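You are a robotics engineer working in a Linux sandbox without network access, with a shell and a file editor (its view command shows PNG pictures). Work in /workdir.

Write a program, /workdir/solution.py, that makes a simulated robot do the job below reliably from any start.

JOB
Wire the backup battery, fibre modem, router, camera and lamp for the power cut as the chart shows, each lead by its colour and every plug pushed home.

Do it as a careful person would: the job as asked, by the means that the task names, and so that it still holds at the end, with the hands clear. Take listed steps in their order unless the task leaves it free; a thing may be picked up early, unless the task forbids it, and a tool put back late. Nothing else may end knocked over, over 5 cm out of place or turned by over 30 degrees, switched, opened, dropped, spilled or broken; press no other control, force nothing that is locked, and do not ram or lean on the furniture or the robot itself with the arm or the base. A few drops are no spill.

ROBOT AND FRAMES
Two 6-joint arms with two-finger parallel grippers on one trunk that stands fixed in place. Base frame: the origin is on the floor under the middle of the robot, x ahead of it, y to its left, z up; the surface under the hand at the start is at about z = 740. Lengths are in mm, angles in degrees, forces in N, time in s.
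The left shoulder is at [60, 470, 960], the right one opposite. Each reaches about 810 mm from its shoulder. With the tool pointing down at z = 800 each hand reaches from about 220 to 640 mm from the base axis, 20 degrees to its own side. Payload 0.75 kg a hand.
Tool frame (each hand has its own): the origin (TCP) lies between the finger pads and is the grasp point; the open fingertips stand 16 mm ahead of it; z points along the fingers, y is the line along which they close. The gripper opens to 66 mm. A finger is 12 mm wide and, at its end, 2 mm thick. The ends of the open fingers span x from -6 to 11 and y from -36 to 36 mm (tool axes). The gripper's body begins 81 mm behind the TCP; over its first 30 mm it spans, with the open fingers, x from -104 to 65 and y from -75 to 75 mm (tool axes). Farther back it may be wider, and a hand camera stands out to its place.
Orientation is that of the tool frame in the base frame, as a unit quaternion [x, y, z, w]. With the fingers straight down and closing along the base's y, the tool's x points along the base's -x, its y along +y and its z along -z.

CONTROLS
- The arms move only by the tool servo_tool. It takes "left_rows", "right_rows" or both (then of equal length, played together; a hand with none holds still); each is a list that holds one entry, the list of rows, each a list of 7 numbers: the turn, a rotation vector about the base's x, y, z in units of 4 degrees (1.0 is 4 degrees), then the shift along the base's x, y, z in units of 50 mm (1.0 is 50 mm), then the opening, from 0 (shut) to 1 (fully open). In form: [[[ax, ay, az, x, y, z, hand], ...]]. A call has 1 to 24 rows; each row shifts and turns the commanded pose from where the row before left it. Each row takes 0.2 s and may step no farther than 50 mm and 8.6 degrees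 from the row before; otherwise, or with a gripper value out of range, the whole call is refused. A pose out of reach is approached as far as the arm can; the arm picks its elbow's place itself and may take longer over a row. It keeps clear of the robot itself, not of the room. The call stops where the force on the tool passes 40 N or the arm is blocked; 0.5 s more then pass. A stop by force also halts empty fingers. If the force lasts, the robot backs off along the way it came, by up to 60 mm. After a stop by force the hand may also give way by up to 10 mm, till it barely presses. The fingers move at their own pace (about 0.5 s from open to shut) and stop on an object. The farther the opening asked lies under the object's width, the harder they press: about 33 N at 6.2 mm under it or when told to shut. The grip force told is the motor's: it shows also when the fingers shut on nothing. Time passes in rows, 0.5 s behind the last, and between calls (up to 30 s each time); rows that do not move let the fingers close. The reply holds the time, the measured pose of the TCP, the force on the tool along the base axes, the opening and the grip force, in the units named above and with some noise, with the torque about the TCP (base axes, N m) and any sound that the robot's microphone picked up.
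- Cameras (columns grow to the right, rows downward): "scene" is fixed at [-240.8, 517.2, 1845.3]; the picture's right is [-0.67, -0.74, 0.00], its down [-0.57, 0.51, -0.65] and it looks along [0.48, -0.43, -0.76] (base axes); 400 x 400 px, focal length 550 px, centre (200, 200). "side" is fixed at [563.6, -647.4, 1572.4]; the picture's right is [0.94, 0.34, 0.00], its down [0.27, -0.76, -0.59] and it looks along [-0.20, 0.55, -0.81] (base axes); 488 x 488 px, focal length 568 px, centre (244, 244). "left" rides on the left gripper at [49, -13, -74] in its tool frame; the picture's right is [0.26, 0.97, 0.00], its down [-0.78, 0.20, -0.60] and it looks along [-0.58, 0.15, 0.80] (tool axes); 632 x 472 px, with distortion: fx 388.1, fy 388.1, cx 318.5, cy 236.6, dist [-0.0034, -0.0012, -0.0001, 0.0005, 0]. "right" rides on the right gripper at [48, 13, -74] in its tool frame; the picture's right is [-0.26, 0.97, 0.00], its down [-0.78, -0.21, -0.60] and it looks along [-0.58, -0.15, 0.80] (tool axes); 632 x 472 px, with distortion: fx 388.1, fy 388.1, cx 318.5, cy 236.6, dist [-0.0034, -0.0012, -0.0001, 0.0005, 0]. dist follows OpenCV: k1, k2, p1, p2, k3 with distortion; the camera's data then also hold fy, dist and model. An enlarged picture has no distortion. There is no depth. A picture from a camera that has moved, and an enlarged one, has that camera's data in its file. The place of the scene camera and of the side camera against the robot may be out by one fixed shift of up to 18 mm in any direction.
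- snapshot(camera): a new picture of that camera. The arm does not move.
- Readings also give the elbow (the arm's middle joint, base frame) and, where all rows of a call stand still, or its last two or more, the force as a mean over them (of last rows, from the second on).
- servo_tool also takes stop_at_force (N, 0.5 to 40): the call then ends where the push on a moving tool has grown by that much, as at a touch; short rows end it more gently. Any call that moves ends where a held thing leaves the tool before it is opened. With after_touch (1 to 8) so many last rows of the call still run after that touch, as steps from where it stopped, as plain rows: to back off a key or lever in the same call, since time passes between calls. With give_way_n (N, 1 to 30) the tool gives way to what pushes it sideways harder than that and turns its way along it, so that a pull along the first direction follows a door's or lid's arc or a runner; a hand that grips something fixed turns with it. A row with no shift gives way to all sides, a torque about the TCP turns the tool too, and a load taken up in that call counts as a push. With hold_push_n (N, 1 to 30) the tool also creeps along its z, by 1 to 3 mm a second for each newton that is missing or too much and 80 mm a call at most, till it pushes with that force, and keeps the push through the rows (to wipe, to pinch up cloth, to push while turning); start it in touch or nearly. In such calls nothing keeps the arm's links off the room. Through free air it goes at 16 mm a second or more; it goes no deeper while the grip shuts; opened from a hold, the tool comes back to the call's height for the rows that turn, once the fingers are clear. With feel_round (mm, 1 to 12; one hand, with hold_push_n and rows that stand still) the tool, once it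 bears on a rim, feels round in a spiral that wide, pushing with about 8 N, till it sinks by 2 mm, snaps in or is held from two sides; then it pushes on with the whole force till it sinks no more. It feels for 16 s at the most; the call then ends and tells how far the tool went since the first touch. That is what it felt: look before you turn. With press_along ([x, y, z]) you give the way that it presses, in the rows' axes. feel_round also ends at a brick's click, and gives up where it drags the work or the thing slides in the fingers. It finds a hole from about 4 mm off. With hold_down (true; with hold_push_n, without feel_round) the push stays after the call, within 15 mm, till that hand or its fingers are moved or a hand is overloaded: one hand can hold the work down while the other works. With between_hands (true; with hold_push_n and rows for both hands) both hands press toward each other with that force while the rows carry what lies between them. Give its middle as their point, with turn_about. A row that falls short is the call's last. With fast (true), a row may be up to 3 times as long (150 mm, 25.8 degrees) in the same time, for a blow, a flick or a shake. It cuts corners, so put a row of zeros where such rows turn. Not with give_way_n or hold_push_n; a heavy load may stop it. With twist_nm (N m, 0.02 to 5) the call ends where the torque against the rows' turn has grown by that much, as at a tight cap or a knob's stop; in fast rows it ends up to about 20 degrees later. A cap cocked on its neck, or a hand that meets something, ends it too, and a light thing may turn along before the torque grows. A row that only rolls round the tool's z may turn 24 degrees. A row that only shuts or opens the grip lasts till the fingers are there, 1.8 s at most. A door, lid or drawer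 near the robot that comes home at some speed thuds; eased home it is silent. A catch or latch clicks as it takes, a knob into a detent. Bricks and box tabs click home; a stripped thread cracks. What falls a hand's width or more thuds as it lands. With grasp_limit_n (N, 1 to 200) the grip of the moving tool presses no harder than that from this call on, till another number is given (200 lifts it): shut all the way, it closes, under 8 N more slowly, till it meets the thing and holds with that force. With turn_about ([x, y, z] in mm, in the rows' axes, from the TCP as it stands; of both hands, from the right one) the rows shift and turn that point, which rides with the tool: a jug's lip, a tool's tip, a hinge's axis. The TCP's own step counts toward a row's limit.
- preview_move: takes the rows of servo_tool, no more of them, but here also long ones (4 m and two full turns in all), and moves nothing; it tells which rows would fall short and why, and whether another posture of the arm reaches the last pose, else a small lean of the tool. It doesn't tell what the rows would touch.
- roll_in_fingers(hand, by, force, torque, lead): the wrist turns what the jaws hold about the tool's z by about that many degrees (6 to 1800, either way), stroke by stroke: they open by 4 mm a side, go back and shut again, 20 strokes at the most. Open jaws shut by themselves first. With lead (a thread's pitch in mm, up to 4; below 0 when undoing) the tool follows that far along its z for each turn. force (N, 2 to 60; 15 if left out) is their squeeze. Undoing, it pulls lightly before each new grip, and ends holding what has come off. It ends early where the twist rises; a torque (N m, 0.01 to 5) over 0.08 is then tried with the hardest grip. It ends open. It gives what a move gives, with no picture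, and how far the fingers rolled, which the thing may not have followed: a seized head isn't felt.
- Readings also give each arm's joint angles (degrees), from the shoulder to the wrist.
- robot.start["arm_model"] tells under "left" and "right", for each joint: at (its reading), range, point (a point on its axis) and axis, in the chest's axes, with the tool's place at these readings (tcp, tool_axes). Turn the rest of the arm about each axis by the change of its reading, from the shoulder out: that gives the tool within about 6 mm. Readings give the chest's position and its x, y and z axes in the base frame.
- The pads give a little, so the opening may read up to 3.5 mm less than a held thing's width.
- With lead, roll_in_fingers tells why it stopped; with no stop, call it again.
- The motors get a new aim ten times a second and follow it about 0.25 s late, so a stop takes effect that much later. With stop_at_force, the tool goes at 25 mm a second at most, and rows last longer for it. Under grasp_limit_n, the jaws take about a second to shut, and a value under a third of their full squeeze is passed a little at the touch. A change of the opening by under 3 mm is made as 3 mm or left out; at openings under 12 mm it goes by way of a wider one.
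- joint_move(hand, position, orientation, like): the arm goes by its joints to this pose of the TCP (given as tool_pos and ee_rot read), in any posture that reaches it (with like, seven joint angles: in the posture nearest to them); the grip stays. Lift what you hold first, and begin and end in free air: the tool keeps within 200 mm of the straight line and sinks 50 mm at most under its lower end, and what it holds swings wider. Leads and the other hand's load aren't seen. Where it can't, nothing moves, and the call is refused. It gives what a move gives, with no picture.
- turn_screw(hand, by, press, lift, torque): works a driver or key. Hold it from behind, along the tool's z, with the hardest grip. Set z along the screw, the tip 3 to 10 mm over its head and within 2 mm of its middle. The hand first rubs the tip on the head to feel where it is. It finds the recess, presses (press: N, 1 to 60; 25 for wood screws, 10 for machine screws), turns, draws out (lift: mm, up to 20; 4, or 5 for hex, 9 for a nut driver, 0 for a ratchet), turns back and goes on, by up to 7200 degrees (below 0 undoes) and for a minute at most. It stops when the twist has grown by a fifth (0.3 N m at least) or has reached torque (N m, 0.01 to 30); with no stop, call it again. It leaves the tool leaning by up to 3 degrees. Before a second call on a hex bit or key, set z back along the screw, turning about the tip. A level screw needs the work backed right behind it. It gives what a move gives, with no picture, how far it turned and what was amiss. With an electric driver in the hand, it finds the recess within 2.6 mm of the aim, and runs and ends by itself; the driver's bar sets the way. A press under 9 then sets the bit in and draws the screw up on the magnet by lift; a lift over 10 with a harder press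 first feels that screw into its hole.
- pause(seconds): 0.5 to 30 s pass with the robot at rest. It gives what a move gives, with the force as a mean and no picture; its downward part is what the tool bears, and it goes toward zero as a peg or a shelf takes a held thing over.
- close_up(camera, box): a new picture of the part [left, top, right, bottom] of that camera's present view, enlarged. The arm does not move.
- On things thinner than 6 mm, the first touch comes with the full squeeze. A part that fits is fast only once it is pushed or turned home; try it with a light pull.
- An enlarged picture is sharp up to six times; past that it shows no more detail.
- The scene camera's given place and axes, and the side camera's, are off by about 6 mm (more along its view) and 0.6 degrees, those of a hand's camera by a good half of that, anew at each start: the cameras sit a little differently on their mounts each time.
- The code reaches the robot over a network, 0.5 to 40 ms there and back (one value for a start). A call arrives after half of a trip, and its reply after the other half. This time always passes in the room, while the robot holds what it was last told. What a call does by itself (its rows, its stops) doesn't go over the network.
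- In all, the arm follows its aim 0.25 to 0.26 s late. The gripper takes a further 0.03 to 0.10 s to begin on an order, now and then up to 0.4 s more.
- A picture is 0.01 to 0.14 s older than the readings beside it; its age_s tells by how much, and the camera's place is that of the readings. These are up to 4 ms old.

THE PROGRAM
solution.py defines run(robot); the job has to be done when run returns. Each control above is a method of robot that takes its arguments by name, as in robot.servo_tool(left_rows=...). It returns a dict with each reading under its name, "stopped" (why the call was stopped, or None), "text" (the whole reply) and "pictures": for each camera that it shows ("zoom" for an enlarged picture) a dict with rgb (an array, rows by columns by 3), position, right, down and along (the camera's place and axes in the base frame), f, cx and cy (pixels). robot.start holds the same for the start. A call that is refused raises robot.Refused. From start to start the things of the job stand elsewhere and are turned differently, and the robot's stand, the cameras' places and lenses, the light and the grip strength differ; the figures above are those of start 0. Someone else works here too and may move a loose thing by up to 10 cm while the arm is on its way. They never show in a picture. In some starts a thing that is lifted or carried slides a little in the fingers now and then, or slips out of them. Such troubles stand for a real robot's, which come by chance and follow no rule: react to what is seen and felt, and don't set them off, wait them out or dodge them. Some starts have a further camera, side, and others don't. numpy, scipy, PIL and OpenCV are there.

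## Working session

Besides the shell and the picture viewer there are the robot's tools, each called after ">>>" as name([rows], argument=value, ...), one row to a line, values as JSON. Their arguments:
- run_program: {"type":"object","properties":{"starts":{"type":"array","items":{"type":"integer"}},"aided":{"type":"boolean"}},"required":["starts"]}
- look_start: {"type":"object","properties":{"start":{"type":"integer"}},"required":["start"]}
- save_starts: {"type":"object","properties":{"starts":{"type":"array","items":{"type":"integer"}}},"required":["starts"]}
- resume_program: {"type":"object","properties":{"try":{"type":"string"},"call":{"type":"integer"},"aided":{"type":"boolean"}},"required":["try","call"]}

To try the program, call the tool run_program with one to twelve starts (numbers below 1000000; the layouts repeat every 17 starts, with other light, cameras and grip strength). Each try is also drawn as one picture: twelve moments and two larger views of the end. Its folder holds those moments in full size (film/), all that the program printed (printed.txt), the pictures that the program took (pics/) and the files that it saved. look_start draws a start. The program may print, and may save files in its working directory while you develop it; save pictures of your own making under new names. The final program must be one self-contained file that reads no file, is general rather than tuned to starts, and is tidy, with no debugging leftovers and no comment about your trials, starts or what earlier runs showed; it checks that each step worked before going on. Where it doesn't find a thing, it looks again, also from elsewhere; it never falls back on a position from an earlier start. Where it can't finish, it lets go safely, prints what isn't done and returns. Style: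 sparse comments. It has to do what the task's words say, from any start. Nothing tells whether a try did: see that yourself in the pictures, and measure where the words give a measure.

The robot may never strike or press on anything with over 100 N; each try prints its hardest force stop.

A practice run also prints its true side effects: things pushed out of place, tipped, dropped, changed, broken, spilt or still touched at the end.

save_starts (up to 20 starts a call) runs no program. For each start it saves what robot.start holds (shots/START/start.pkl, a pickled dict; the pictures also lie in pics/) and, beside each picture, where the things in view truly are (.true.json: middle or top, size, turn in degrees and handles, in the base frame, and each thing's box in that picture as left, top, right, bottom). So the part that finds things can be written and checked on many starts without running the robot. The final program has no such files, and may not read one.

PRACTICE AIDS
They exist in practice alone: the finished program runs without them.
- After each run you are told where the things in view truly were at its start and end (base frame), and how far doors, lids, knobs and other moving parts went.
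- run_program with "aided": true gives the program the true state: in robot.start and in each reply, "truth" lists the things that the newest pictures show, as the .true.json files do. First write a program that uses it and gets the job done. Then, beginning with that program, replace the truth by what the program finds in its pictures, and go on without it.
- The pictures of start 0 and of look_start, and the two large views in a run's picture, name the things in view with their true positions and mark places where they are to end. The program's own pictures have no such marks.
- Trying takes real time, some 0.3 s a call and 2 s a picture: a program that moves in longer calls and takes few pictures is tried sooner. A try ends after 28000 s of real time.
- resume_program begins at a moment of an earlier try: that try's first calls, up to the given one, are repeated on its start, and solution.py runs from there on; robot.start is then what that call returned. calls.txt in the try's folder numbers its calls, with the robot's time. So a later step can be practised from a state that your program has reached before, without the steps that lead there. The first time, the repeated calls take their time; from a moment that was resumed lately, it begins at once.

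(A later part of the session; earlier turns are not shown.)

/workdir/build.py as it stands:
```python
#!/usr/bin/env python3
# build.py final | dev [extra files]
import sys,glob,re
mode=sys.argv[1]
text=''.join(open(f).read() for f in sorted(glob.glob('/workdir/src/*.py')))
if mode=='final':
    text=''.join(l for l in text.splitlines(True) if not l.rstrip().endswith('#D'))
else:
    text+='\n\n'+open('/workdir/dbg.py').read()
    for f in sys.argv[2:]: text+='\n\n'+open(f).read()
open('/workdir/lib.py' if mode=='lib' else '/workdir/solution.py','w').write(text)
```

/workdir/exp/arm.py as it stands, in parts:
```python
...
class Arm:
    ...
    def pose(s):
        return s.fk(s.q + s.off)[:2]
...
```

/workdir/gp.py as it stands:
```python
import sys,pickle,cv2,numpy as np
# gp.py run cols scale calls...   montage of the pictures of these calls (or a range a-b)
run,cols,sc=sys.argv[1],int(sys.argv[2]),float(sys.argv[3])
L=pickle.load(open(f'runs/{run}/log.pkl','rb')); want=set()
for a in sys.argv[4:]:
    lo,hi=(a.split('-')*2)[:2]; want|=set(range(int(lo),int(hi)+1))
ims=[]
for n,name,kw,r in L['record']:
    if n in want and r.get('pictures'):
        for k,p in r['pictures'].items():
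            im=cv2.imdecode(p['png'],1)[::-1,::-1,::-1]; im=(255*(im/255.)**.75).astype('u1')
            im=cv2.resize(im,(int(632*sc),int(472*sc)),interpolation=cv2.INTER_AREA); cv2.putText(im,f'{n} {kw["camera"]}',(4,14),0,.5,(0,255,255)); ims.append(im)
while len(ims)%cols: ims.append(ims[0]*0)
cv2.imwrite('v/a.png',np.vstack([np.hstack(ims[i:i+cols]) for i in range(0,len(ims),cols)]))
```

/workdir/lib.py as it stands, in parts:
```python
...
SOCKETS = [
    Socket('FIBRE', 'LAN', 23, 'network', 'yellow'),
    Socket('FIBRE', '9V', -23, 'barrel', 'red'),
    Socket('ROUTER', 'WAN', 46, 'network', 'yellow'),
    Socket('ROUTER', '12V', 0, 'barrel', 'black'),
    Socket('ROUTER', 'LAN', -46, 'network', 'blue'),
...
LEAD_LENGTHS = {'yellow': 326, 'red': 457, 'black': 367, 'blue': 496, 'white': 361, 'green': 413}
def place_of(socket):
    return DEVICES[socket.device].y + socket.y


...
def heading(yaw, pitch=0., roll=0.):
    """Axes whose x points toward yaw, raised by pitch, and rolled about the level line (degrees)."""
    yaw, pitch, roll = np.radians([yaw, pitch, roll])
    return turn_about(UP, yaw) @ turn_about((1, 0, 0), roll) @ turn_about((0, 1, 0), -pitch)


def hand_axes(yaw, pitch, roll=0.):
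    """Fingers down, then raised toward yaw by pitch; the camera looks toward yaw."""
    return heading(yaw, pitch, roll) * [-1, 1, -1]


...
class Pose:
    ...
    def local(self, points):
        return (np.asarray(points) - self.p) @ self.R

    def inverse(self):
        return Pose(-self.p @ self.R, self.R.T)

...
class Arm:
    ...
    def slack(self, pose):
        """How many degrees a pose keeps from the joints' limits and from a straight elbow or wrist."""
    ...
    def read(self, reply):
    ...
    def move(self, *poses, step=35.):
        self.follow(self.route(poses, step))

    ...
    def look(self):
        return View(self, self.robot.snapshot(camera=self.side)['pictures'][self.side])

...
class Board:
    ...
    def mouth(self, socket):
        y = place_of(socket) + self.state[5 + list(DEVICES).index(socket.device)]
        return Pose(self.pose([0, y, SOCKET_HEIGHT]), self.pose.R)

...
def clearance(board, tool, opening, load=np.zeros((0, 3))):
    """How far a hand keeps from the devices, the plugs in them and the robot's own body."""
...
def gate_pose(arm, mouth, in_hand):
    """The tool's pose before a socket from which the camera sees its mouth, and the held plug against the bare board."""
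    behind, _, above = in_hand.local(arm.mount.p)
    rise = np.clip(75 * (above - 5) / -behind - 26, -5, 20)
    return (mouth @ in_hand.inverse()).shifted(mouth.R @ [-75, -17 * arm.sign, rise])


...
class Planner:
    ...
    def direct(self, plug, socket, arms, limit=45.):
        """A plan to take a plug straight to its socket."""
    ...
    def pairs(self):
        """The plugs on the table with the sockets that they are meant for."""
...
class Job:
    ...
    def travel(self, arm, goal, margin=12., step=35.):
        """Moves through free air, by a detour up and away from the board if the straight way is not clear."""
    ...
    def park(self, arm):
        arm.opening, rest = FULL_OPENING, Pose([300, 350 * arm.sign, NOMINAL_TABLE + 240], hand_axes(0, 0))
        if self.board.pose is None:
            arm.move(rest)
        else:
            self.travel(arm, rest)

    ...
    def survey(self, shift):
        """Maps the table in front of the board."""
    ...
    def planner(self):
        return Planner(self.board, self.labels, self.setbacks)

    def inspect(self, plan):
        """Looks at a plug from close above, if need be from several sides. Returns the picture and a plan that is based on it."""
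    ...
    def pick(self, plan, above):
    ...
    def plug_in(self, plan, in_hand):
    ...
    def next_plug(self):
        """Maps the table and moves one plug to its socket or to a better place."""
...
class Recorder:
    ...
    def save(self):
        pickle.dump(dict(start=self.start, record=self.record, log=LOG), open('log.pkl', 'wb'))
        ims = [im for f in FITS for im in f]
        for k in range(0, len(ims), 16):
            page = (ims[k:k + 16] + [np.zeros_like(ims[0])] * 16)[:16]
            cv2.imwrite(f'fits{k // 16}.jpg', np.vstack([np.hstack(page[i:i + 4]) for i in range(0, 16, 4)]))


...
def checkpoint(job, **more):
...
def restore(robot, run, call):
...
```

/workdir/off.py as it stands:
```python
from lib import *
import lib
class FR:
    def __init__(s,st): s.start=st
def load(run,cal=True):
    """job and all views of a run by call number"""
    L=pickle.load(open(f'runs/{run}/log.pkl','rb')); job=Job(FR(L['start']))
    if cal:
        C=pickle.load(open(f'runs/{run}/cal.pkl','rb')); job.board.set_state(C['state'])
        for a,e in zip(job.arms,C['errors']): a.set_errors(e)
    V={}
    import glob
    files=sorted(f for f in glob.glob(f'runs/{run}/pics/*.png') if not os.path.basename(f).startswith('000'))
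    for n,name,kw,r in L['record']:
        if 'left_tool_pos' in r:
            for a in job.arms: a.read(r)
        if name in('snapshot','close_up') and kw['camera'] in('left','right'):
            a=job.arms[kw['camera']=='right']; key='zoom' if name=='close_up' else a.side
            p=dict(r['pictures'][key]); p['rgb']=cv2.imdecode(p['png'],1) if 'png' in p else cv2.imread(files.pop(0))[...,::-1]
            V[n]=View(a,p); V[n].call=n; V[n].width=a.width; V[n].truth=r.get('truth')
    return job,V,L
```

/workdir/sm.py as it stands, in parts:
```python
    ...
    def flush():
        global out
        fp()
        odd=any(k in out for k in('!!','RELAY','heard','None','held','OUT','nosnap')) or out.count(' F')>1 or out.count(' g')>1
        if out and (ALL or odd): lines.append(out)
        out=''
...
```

View /workdir/v/a.png

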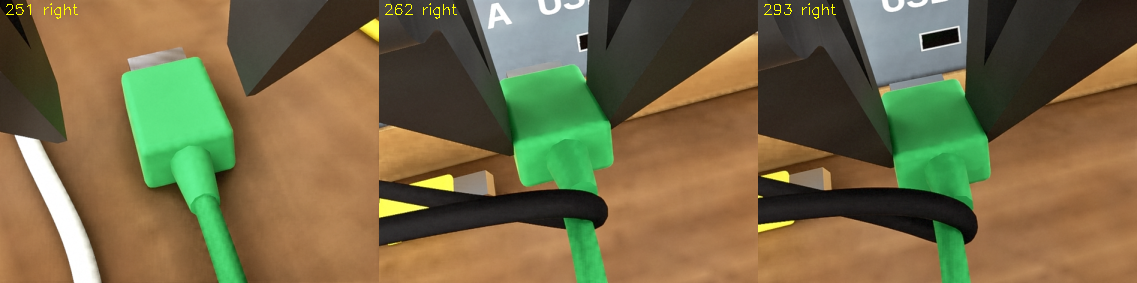

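```bash
cd /workdir && sed -i "s/ or out.count(' F')>1 or out.count(' g')>1/ or len(re.findall(r' h\\\\d',out))>1/; s/'!! '+t\[8:70\]/'!! '+t[8:60]/" sm.py && for s in 14 21 22 19; do python3 sm.py 019_start$s | sed 's/the //; s/ plug//' | cut -c1-190 | awk '{k=$0; gsub(/[0-9]+/,"",k); if(k!=p) print; p=k}' | head -17; done
```

```text
== 019_start14 ggyywwbrrBBbbbbbbbbb t2806 calls 1385 gaps -0.7..1.6
   144 BAC gre c25 r 12,25,-10;3 i100 p100 g16.1 h96 roll8 s0.2 F24 x-3.2 held-up F0 x4.4 OUT2.4 p77 g16.1* F26 x0.1
   680 CAM blu c8 r 16,25,0;6 i90 p76 g13.0 h100 s0.8* F22 x-1.1 !! 735 no loose can be taken
   758 ROU bla c28 l 12,25,0;6 i65 p28 g10.7 h56 !! 775 left arm was held up: stopped in row 5 (left hand): th
    None:ROUTER12V
   807 ROU bla c21 l 9,30,0;3 i89 p34 g10.7 h22 s2.2 s1.1 s0.3 F14 x-6.3 held-up F0 x-4.3 h28 s1.3 s0.3 F26 x3.6 None:ROUTER12V
   953 ROU bla c19 l 18,10,30;6 RELAY i1 !! 955 black is not where it was
    !! 970 no loose can be taken
   1001 ROU bla c29 r 18,-10,30;6 RELAY i31 !! 1003 black is not where it was
    !! 1018 no loose can be taken
    !! 1035 left arm was held up: out of reach
   1065 ROU bla c35 l 12,-10,30;6 RELAY i3 !! 1067 black is not where it was
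    !! 1082 no loose can be taken
   1113 ROU bla c35 r 12,10,30;6 RELAY i28 p25 g0.0 !! 1123 fingers did not shut on the black alone
    None:ROUTER12V !! 1169 no loose can be taken
    !! 1199 black is no longer where it was
   1228 ROU bla c47 l 18,10,30;6 RELAY i6 !! 1230 black is not where it was
== 019_start21 wwwyyybggBBrrbbbbbbb t2588 calls 1426 gaps -1.5..0.9
   83 CAM whi c2 r 12,25,0;6 i84 p78 g11.8 h86 roll-6 !! 96 white has slipped
   177 BAC whi c29 r 12,25,-20;3 i98 p75 g16.3 h59 roll16 s0.1 F20 x-6.7 held-up F0 x-7.3 h85 roll-18 s0.1 F18 x-2.4 held-up F0 x-1.4 OUT3.0 p74 g15.9* F24 x1.1
   287 FIB yel c15 l 12,25,-10;6 i84 p82 g12.9 h92 s0.4 F36 x-2.2 h96 !! 328 yellow has slipped
    None:FIBRELAN
   740 BAC red c2 r 12,25,0;6 i93 p84 g10.4 h100 s0.4* F20 x-4.2 held-up F0 x0.5
   798 FIB red c2 l 12,25,0;6 i85 p83 g10.7 h88 s0.8* F24 x0.3 !! 854 no loose can be taken
    !! 869 no loose can be taken
   903 ROU bla c18 l 12,10,-30;6 RELAY i34 !! 908 black is not where it was
    None:ROUTER12V !! 961 black is no longer where it was
   995 ROU bla c31 l 5,-10,30;6 RELAY i33 p28 g0.0 !! 1008 fingers did not shut on the black alone
    None:ROUTER12V !! 1055 no loose can be taken
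    !! 1070 no loose can be taken
   1101 ROU bla c28 r 12,10,30;6 RELAY i30 p25 g0.0 !! 1111 fingers did not shut on the black alone
    None:ROUTER12V
   1168 ROU bla c42 l 16,30,-20;3 i16 !! 1171 black is not where it was
   1206 ROU bla c38 l 18,-10,30;6 RELAY i37 p31 g0.0 !! 1219 fingers did not shut on the black alone
== 019_start22 yywwgggbrrBBbb t2256 calls 1186 gaps -1.7..0.3
   359 LAM gre c2 r 12,25,0;6 i95 p80 g11.8 h78 s0.4 F12 x-6.0 h81 !! 395 right arm was held up: stopped in row 4 (right hand): 
    None:LAMP5V
   774 CAM blu c2 r 12,25,0;6 i89 p82 g12.7 h90 s0.1* F14 x-1.0 !! 825 no loose can be taken
    !! 840 no loose can be taken
    !! 864 there is no room to take black
    None:BACKUP12V !! 908 no loose can be taken
   934 BAC bla c4 l 12,35,0;6 i30 p28 g0.0 !! 945 fingers did not shut on the black alone
    None:BACKUP12V !! 992 no loose can be taken
    !! 1007 no loose can be taken
    !! 1031 there is no room to take black
    !! 1046 no loose can be taken
   1077 BAC bla c169 l 18,30,0;6 RELAY i30 !! 1081 black is not where it was
    !! 1096 no loose can be taken
    !! 1140 there is no room to take black
    !! 1155 no loose can be taken
   not done: black for BACKUP 12V
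== 019_start19 yyywwggbbBBBbrrgbbb t3052 calls 1573 gaps -1.3..2.4
   143 ROU yel c2 l 12,25,0;6 i89 p85 g12.8 h94 roll-4 s0.7 F24 x-9.0 held-up F0 x-9.3 h96 s0.8 F22 x-9.1 held-up F0 x-9.3 !! 211 yellow does not go in
    None:ROUTERWAN
   363 BAC whi c26 r 12,25,-20;6 i100 p83 g16.5 h96 roll7 s0.4 F24 x-6.3 held-up F0 x-2.0 h93 s0.4 F26 x-5.3 held-up F0 x-0.1 OUT3.3 p80 g15.8* F22 x0.5
   675 BAC bla c4 r 12,25,0;6 i44 p46 g10.8 h28 !! 688 black has slipped
    heard: pop held-up
   711 CAM blu c5 r 12,25,0;6 i82 p65 g12.8 h100 s0.3* F16 x-1.5 None:LAMP5V None:BACKUPUSBB None:BACKUP12V None:BACKUP9V None:ROUTERLAN None:FIBRE9V
   814 ROU blu c2 l 12,25,0;6 i78 p78 g13.0 h70 s0.5 F26 x-9.9 held-up F0 x-3.6 h90 s0.4 F22 x-4.4 held-up F0 x-4.6 !! 883 blue does not go in
    None:ROUTERLAN
   970 BAC bla c6 r 16,30,0;6 i76 p67 g10.6 h66 s0.5 F12 x-4.5 held-up F0 x-1.1
   1136 LAM gre c22 r 16,35,0;6 i84 p81 g11.9 h81 s1.1 s0.8* F20 x-0.3 !! 1199 no loose can be taken
    !! 1214 no loose can be taken
    OUT5.5 !! 1245 a pose is out of reach
    None:BACKUPUSBB !! 1275 no loose can be taken
    !! 1304 black is no longer where it was
    !! 1319 no loose can be taken
   1363 BAC bla c21 l 18,-10,30;6 RELAY i9 !! 1365 black is not where it was
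```

```bash
cd /workdir && cat > mp.py <<'EOF'
import sys,glob,cv2,numpy as np
# mp.py cols scale run:i,j,k ... maps by index (negative allowed) or by call (c123)
cols,sc=int(sys.argv[1]),float(sys.argv[2]); ims=[]
for a in sys.argv[3:]:
    run,idx=a.split(':'); fs=sorted(glob.glob(f'runs/{run}/map*.png'))
    for i in idx.split(','):
        f=[f for f in fs if int(f[-8:-4])<=int(i[1:])][-1] if i[0]=='c' else fs[int(i)]
        im=cv2.resize(cv2.imread(f)[:250,40:-40],None,fx=sc,fy=sc,interpolation=cv2.INTER_AREA); cv2.putText(im,run.split('start')[1]+':'+f[-8:-4],(3,im.shape[0]-5),0,.45,(255,255,255)); ims.append(cv2.copyMakeBorder(im,0,2,0,2,0))
while len(ims)%cols: ims.append(ims[0]*0)
cv2.imwrite('v/a.png',np.vstack([np.hstack(ims[i:i+cols]) for i in range(0,len(ims),cols)]))
EOF
python3 mp.py 3 0.58 019_start14:0,c520,c758 019_start21:0,c500,c855 019_start22:0,c500,c826 019_start19:0,c675,c1200 019_start16:0,c700,-1 019_start11:0,c700,-1 019_start20:0,c192,c249
```

```text
(no output)
```

View /workdir/v/a.png

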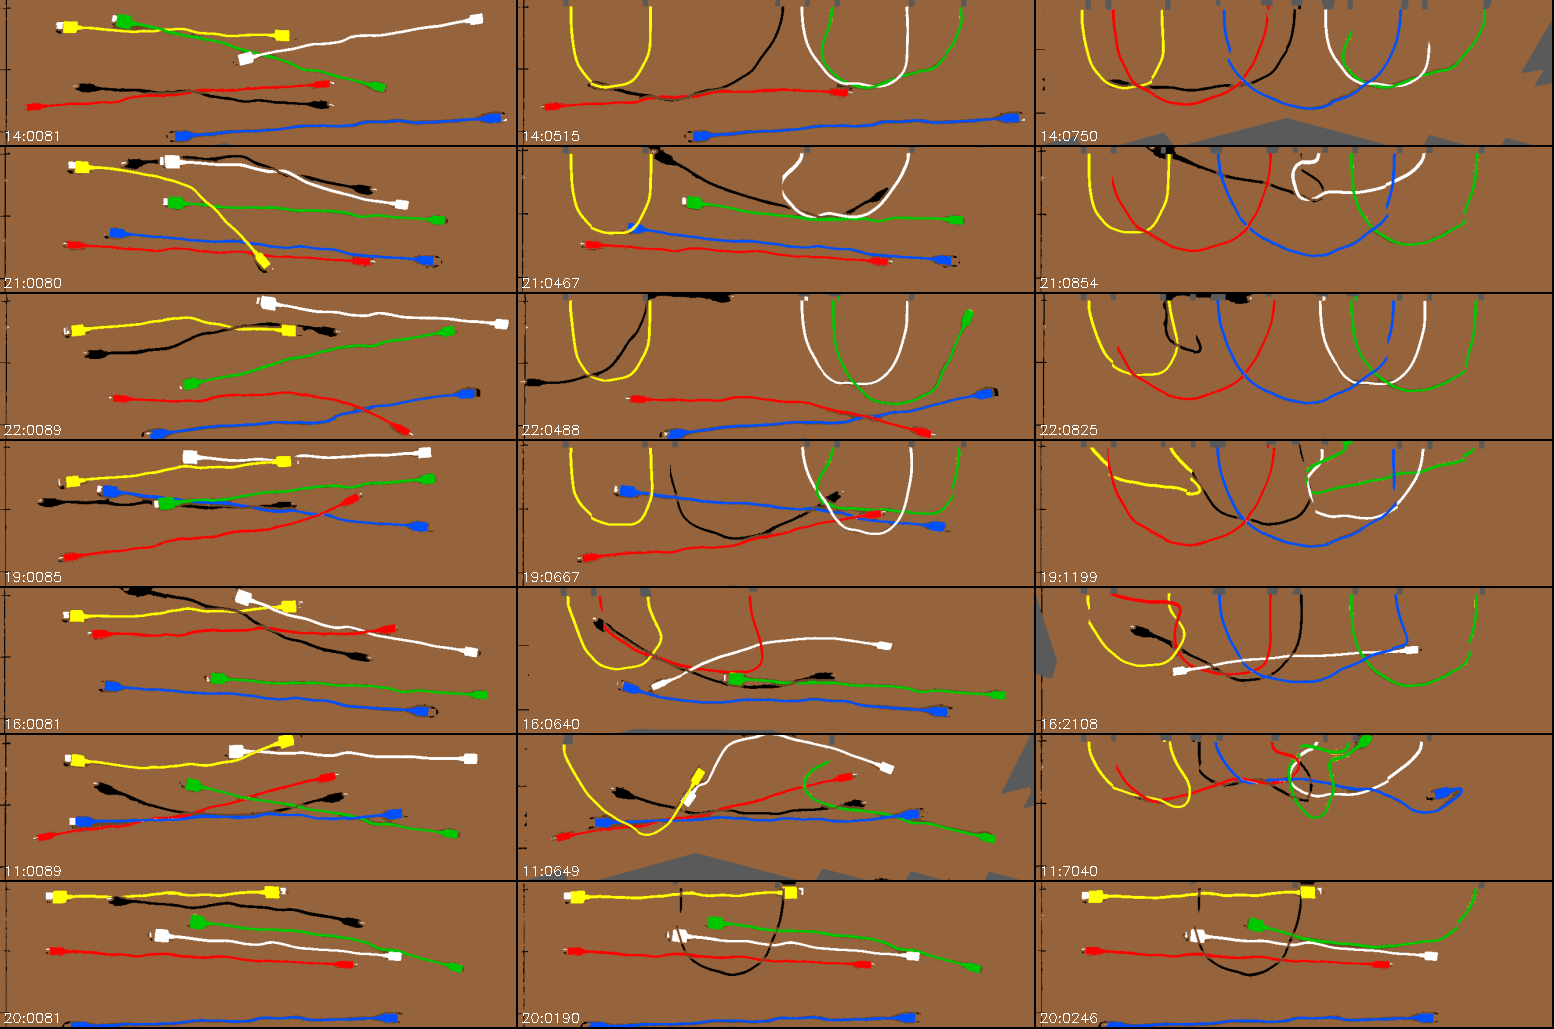

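```bash
cd /workdir && ls shots | tr '\n' ' '; ls shots/3/pics; python3 - <<'EOF'
import cv2,glob,numpy as np
ims=[cv2.imread(glob.glob(f'/workdir/shots/{s}/pics/*scene.png')[0]) for s in (3,5,11,14)]
cv2.imwrite('/workdir/v/a.png',np.hstack([cv2.resize(i,(390,390)) for i in ims]))
EOF
```

```text
0 1 10 11 12 13 14 15 16 2 3 4 5 6 7 8 9 000_left.json
000_left.png
000_left.true.json
000_right.json
000_right.png
000_right.true.json
000_scene.json
000_scene.png
000_scene.true.json
000_side.json
000_side.png
000_side.true.json
```

View /workdir/v/a.png

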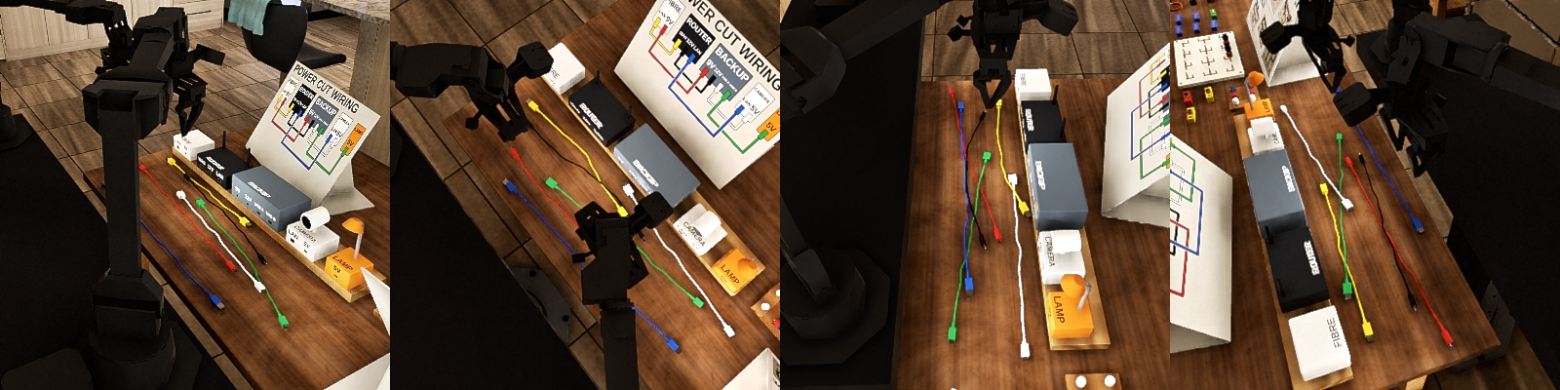

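```bash
cd /workdir && ./build.py lib && cat > t23.py <<'EOF'
from off import *
job,V,L=load('019_start23')
arm=job.arms[0]; print(np.degrees(arm.limits).round().tolist())
for x in (250,350,450):
  for y in (-100,50,200,400):
    out=[]
    for yaw in (90,0,-90):
        s=''
        for pitch in (25,55,85):
            zs=[z for z in range(60,700,20) if arm.slack(Pose([x,y,740+z],hand_axes(yaw,pitch)))>2]
            s+=' %3d-%3d'%(min(zs),max(zs)) if zs else '    -   '
        out.append(s)
    print(x,f'{y:4d}',' |'.join(out))
EOF
python3 t23.py; du -sh runs; df -h . | tail -1
```

```text
[[-175.0, 175.0], [-104.0, 70.0], [2.0, 178.0], [-175.0, 175.0], [-105.0, 126.0], [-175.0, 175.0]]
250 -100     -       -       -    |  60-200  60-280 160-380 |  60-340  60-500  80-620
250   50   60-260    -       -    |  60-440  60-520  60-620 |  60-500  60-600 140-680
250  200   60-380  60-240    -    |  60-540  60-640 120-680 |  60-560 220-660  60-680
250  400   60-440  60-360 100-280 | 260-580 340-680 440-680 | 200-500 220-500 280-680
350 -100     -       -       -    |    -    100-240 180-360 |  60-240  60-440  60-560
350   50   60-180    -       -    |  60-400  60-500  60-620 |  60-440  60-560  60-680
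350  200   60-360  60-240    -    |  60-520  60-620 120-680 |  60-520  60-620 100-680
350  400   60-460  60-420  60-320 | 140-580 300-680 420-680 |  60-500  60-580  60-680
450 -100     -       -       -    |    -       -       -    |    -     60-320 100-460
450   50     -       -       -    |  60-340  60-460  60-580 |  60-340  60-480  60-600
450  200   60-300 100-180    -    |  60-480  60-580  60-680 |  60-440  60-540  60-640
450  400   60-440  60-420  60-400 |  60-540 160-640 340-680 |  60-480  60-540  60-640
6.3G	runs
/dev/vda        252G  7.8G   74G  10% /
```

```bash
cd /workdir && cat > exp/lift.py <<'EOF'
def carry_pose(job, arm, in_hand, point, yaw, pitch, inward):
    options = [(abs(dx) / 12 + dy / 12 + abs(dyaw) / 5 + abs(dp) / 10, Pose(np.add(point, [dx, dy * inward, 0]), heading(yaw + dyaw, pitch + dp)))
               for dx in (0, 30, -30) for dy in range(0, 330, 30) for dyaw in (0, -15, 15, -30, 30, -45, 45, -70, 70, -90, 90) for dp in (0, -20, 20, -40, 40)]
    for cost, plug in sorted(options, key=lambda o: o[0]):
        tool = job.board.pose @ plug @ in_hand.inverse()
        if arm.slack(tool) > 8 and clearance(job.board, tool, 20) > 15:
            print('carry', point, yaw, pitch, '->', plug.p, round(plug.yaw), round(np.degrees(np.arcsin(plug.R[2, 0]))))
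            return tool


def run(robot):
    import traceback
    robot = Recorder(robot); sys.stdout = open('dbg.txt', 'w', buffering=1)
    try:
        job, _ = restore(robot, RUN, CALL)
        for colour, end in LEADS:
            pl = job.planner()
            plug, socket = [(p, s) for p, s in pl.pairs() if p.colour == colour][end]
            other = [s for s in SOCKETS if s.colour == colour and s != socket][0]
            plan = pl.direct(plug, socket, job.arms); arm = plan.arm; eye = job.arms[arm is job.arms[0]]
            above, plan = job.inspect(plan); job.plan = plan
            eye.move(Pose([330, 400 * eye.sign, 1010], hand_axes(-90 * eye.sign, 48)))
            in_hand = job.pick(plan, above)
            s = np.sign(place_of(socket) - place_of(other)); full = LEAD_LENGTHS[colour] + 55
            x0, y0, _ = job.board.pose.local(plug.pose.p)
            def go(point, yaw, pitch, step=20):
                tool = carry_pose(job, arm, in_hand, point, yaw, pitch, arm.sign)
                arm.move(tool, step=step); print('F', arm.force, np.degrees(arm.command - arm.q)); eye.look()
                return job.board.pose.local(tool(in_hand.p))
            go([min(x0, -120), y0 + 20 * s, 200], 70 * s, 20)
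            go([-170, y0, full - 60], 55 * s, 45)
            go([-170, y0, full + 55], 55 * s, 60)
            top = go([-185, place_of(other) - 40 * s, full + 55], 60 * s, 60)
            robot.pause(seconds=2); eye.look()
            go([-180, top[1] + 25 * s, full - 5], 60 * s, 60, 12)
            go([-160, top[1] + .5 * full * s, .75 * full], 60 * s, 35, 15)
            go([-120, top[1] + .7 * full * s, .45 * full], 50 * s, 15, 15)
            job.travel(arm, gate_pose(arm, job.board.mouth(socket), in_hand), step=20); eye.look()
            job.park(eye); job.active = arm
            job.plug_in(plan, in_hand)
            job.survey((0, 0)); checkpoint(job)
            if SECOND:
                job.next_plug(); job.survey((0, 0)); checkpoint(job)
    except Exception:
        print(traceback.format_exc())
    finally:
        robot.save(); sys.stdout.flush()
EOF
cat > exp/p.py <<'EOF'
RUN, CALL, LEADS, SECOND = '019_start20', 190, [('green', 1), ('white', 1)], True
EOF
ls runs/019_start20/ck190.pkl; ./build.py dev exp/p.py exp/lift.py
```

```text
runs/019_start20/ck190.pkl
```

>>> resume_program(try="019_start20", call=190)

```text
start 20: the program ran to its end; ended at 394 s after 39 calls; force stops 0; side effects: none; picture: runs/020_start20/film.png
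truly, at the start (base frame, mm): yellow lead middle [515.0, 51.0, 743.0]; yellow plug middle [509.0, 236.0, 746.0], turned 2.0 degrees; yellow plug middle [518.0, -134.0, 746.0], turned 179.0 degrees; white lead middle [427.0, -144.0, 743.0]; white plug middle [443.0, 58.0, 745.0], turned -5.0 degrees; white plug middle [409.0, -343.0, 744.0], turned 175.0 degrees; black lead middle [493.0, -72.0, 743.0]; black plug middle [503.0, 131.0, 746.0], turned -5.0 degrees; black plug middle [467.0, -273.0, 746.0], turned 168.0 degrees; green lead middle [438.0, -229.0, 743.0]; green plug middle [466.0, -5.0, 745.0], turned -5.0 degrees; green plug middle [389.0, -448.0, 744.0], turned 164.0 degrees; red lead middle [406.0, -10.0, 743.0]; red plug middle [417.0, 238.0, 746.0], turned -3.0 degrees; red plug middle [394.0, -259.0, 746.0], turned 177.0 degrees; blue lead middle [296.0, -68.0, 743.0]
truly, at the end (base frame, mm): yellow lead middle [515.0, 51.0, 743.0]; yellow plug middle [509.0, 236.0, 746.0], turned 2.0 degrees; yellow plug middle [518.0, -134.0, 746.0], turned 179.0 degrees; white lead middle [426.0, -145.0, 743.0]; white plug middle [443.0, 57.0, 745.0], turned -5.0 degrees; white plug middle [408.0, -344.0, 744.0], turned 175.0 degrees; black lead middle [429.0, -24.0, 761.0]; black plug middle [528.0, 65.0, 780.0], turned -91.0 degrees; black plug middle [527.0, -112.0, 780.0], turned -90.0 degrees; green lead middle [355.0, -354.0, 743.0]; green plug middle [335.0, -147.0, 745.0], turned -6.0 degrees; green plug middle [499.0, -475.0, 744.0], turned -96.0 degrees; red lead middle [406.0, -10.0, 743.0]; red plug middle [417.0, 238.0, 746.0], turned -3.0 degrees; red plug middle [394.0, -259.0, 746.0], turned 177.0 degrees; blue lead middle [296.0, -68.0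, 743.0]
```

```bash
cd /workdir; grep -v "fit\|push" runs/020_start20/dbg.txt | cut -c1-130 | tail -32; python3 gp.py 020_start20 4 0.6 200-225
```

```text
   at grasp [-0.11  0.39 -0.16] [0.01 0.25 0.58]
   grip 11.9 13
   plug at [-154.11 -366.86    4.86] in hand [-7.34 -0.   19.39]
carry [np.float64(-154.24467844093692), np.float64(-385.98609342109904), 200] -70 20 -> [-154.24 -385.99  200.  ] -70 20
F [ 6.   2.4 -2.9] [-0.25 -0.18 -0.15  0.52 -0.59 -0.5 ]
carry [-170, np.float64(-365.98609342109904), 408] -55 45 -> [-170.   -365.99  408.  ] -55 45
F [ 0.9 -0.9 -3. ] [ 0.06 -0.28 -0.48  0.35  0.05  0.53]
carry [-170, np.float64(-365.98609342109904), 523] -55 60 -> [-170.   -365.99  523.  ] -55 60
F [-0.6 -1.9 -1.1] [ 0.3   0.34 -0.32  0.32  0.75  0.96]
carry [-185, np.int64(-71), 523] -60 60 -> [-185.  -71.  523.] -30 60
F [-2.1 -8.9 -3.9] [ 0.04  0.42 -1.39  0.28  0.64  0.53]
carry [-180, np.float64(-96.0), 463] -60 60 -> [-150.  -96.  463.] -45 60
F [-5.  -9.5 -4. ] [-0.45  0.36 -1.3   1.16  0.85  1.22]
carry [-160, np.float64(-305.0), 351.0] -60 35 -> [-160. -305.  351.] -60 35
F [4.2 6.  0.3] [-0.66 -0.5   0.17  0.88 -0.37  0.53]
carry [-120, np.float64(-398.59999999999997), 210.6] -50 15 -> [-120.  -398.6  210.6] -50 15
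F [0.6 1.6 2.7] [-0.75  0.94 -0.26  0.84 -0.29 -0.79]
   held 0.0 [0. 0. 0.] [0. 0. 0.]
Traceback (most recent call last):
  File "solution.py", line 1535, in run
    job.plug_in(plan, in_hand)
    ~~~~~~~~~~~^^^^^^^^^^^^^^^
  File "solution.py", line 1276, in plug_in
    mouth, in_hand = self.line_up(plan, in_hand)
                     ~~~~~~~~~~~~^^^^^^^^^^^^^^^
  File "solution.py", line 1226, in line_up
    raise Trouble(f'the {held.colour} plug has slipped')
<run_path>.Trouble: the green plug has slipped
```

View /workdir/v/a.png

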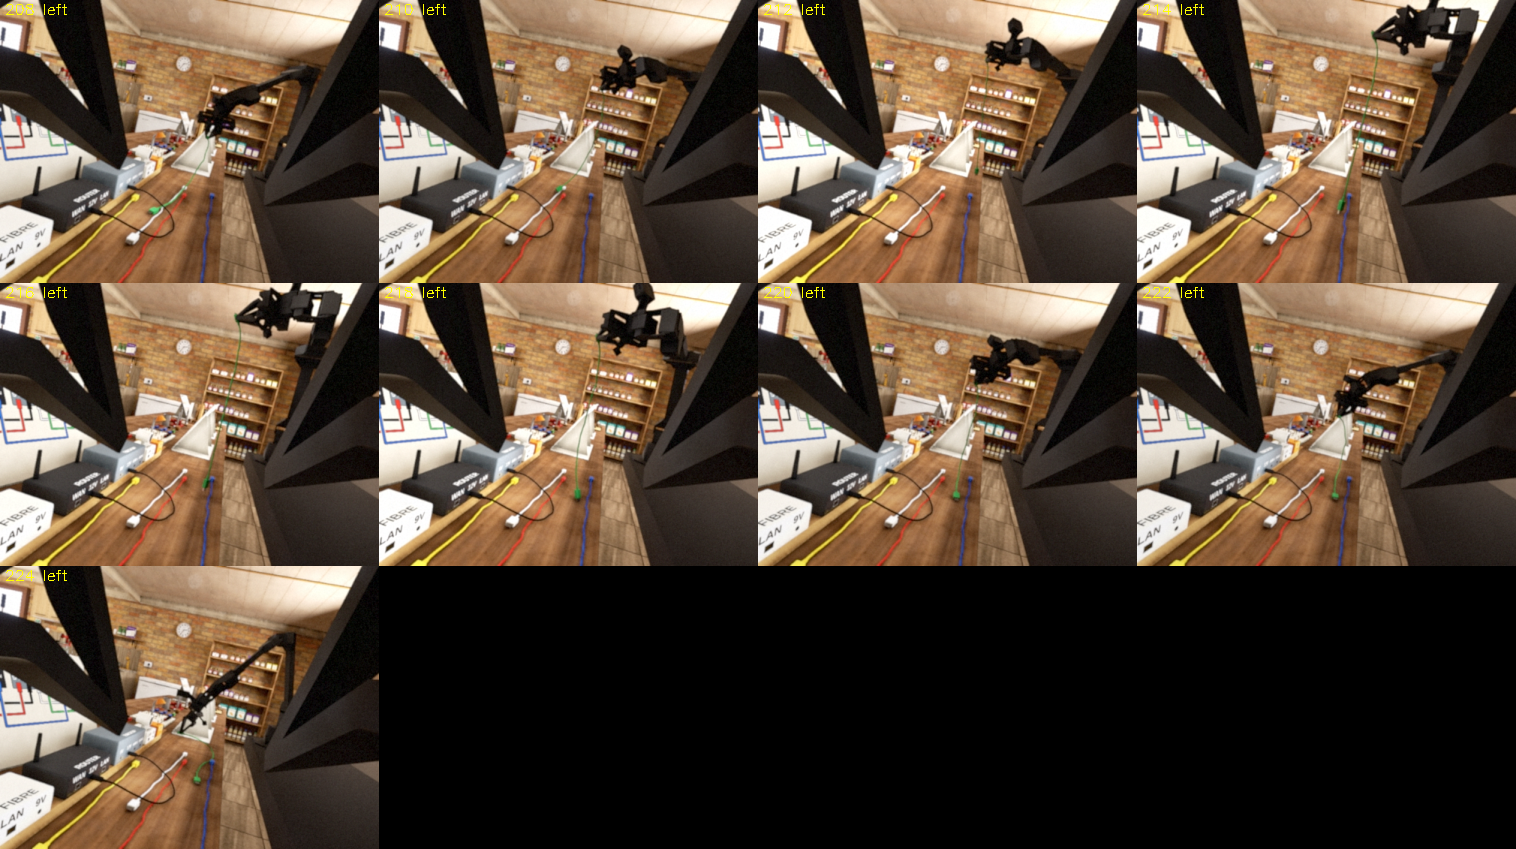

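```bash
cd /workdir && python3 - <<'EOF'
import pickle,numpy as np
L=pickle.load(open('runs/020_start20/log.pkl','rb'))
for n,name,kw,r in L['record']:
    if name=='servo_tool' and 'right_rows' in kw and n>203:
        ex=[l for l in r['text'].split('\n') if not l.startswith(('left_','right_','chest','clock','stops so far')) and 'joints allow' not in l]
        print(n,len(kw['right_rows'][0]),r['clock'],np.round(r['right_tool_pos']),r['right_gripper_width'],r['right_grasp_force'],ex)
import glob,re
for f in sorted(glob.glob('runs/019*/dbg.txt')):
    t=open(f).read(); print(f.split('/')[1][9:],len(re.findall('   grip',t)),'grips; held<.2:',len([x for x in re.findall(r'held (\d\.\d+)',t) if float(x)<.2]),set(re.findall(r"heard: ([a-z, ]+)",t))-{'snap'},end=' | ')
EOF
python3 gp.py 020_start20 3 0.5 226-230
```

```text
204 2 349.3 [ 391. -449.  762.] 25.4 0.0 []
205 3 350.6 [ 391. -450.  762.] 11.9 32.9 []
206 6 352.3 [ 395. -435.  816.] 11.8 32.5 []
207 8 354.6 [ 378. -467.  951.] 11.9 33.0 []
209 11 357.5 [ 360. -448. 1147.] 11.9 32.9 []
211 7 359.5 [ 362. -448. 1252.] 11.8 33.1 []
213 16 363.4 [ 342. -160. 1246.] 11.8 32.7 []
217 7 368.1 [ 379. -183. 1196.] 11.8 33.1 []
219 17 372.2 [ 367. -387. 1098.] 11.8 33.1 []
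221 13 375.5 [ 406. -485.  959.] 11.8 32.8 []
223 15 379.1 [ 452. -421.  812.] 11.8 32.9 []
225 16 382.9 [ 295. -363.  984.] 65.8 0.1 []
228 14 394.0 [ 446. -414.  806.] 65.8 0.0 []
11 143 grips; held<.2: 0 set() | 13 16 grips; held<.2: 0 set() | 14 16 grips; held<.2: 0 set() | 15 18 grips; held<.2: 0 set() | 16 23 grips; held<.2: 1 set() | 17 16 grips; held<.2: 0 set() | 18 7 grips; held<.2: 0 set() | 19 18 grips; held<.2: 0 {'pop'} | 20 6 grips; held<.2: 0 set() | 21 18 grips; held<.2: 0 set() | 22 13 grips; held<.2: 0 set() | 23 16 grips; held<.2: 0 set() | 
```

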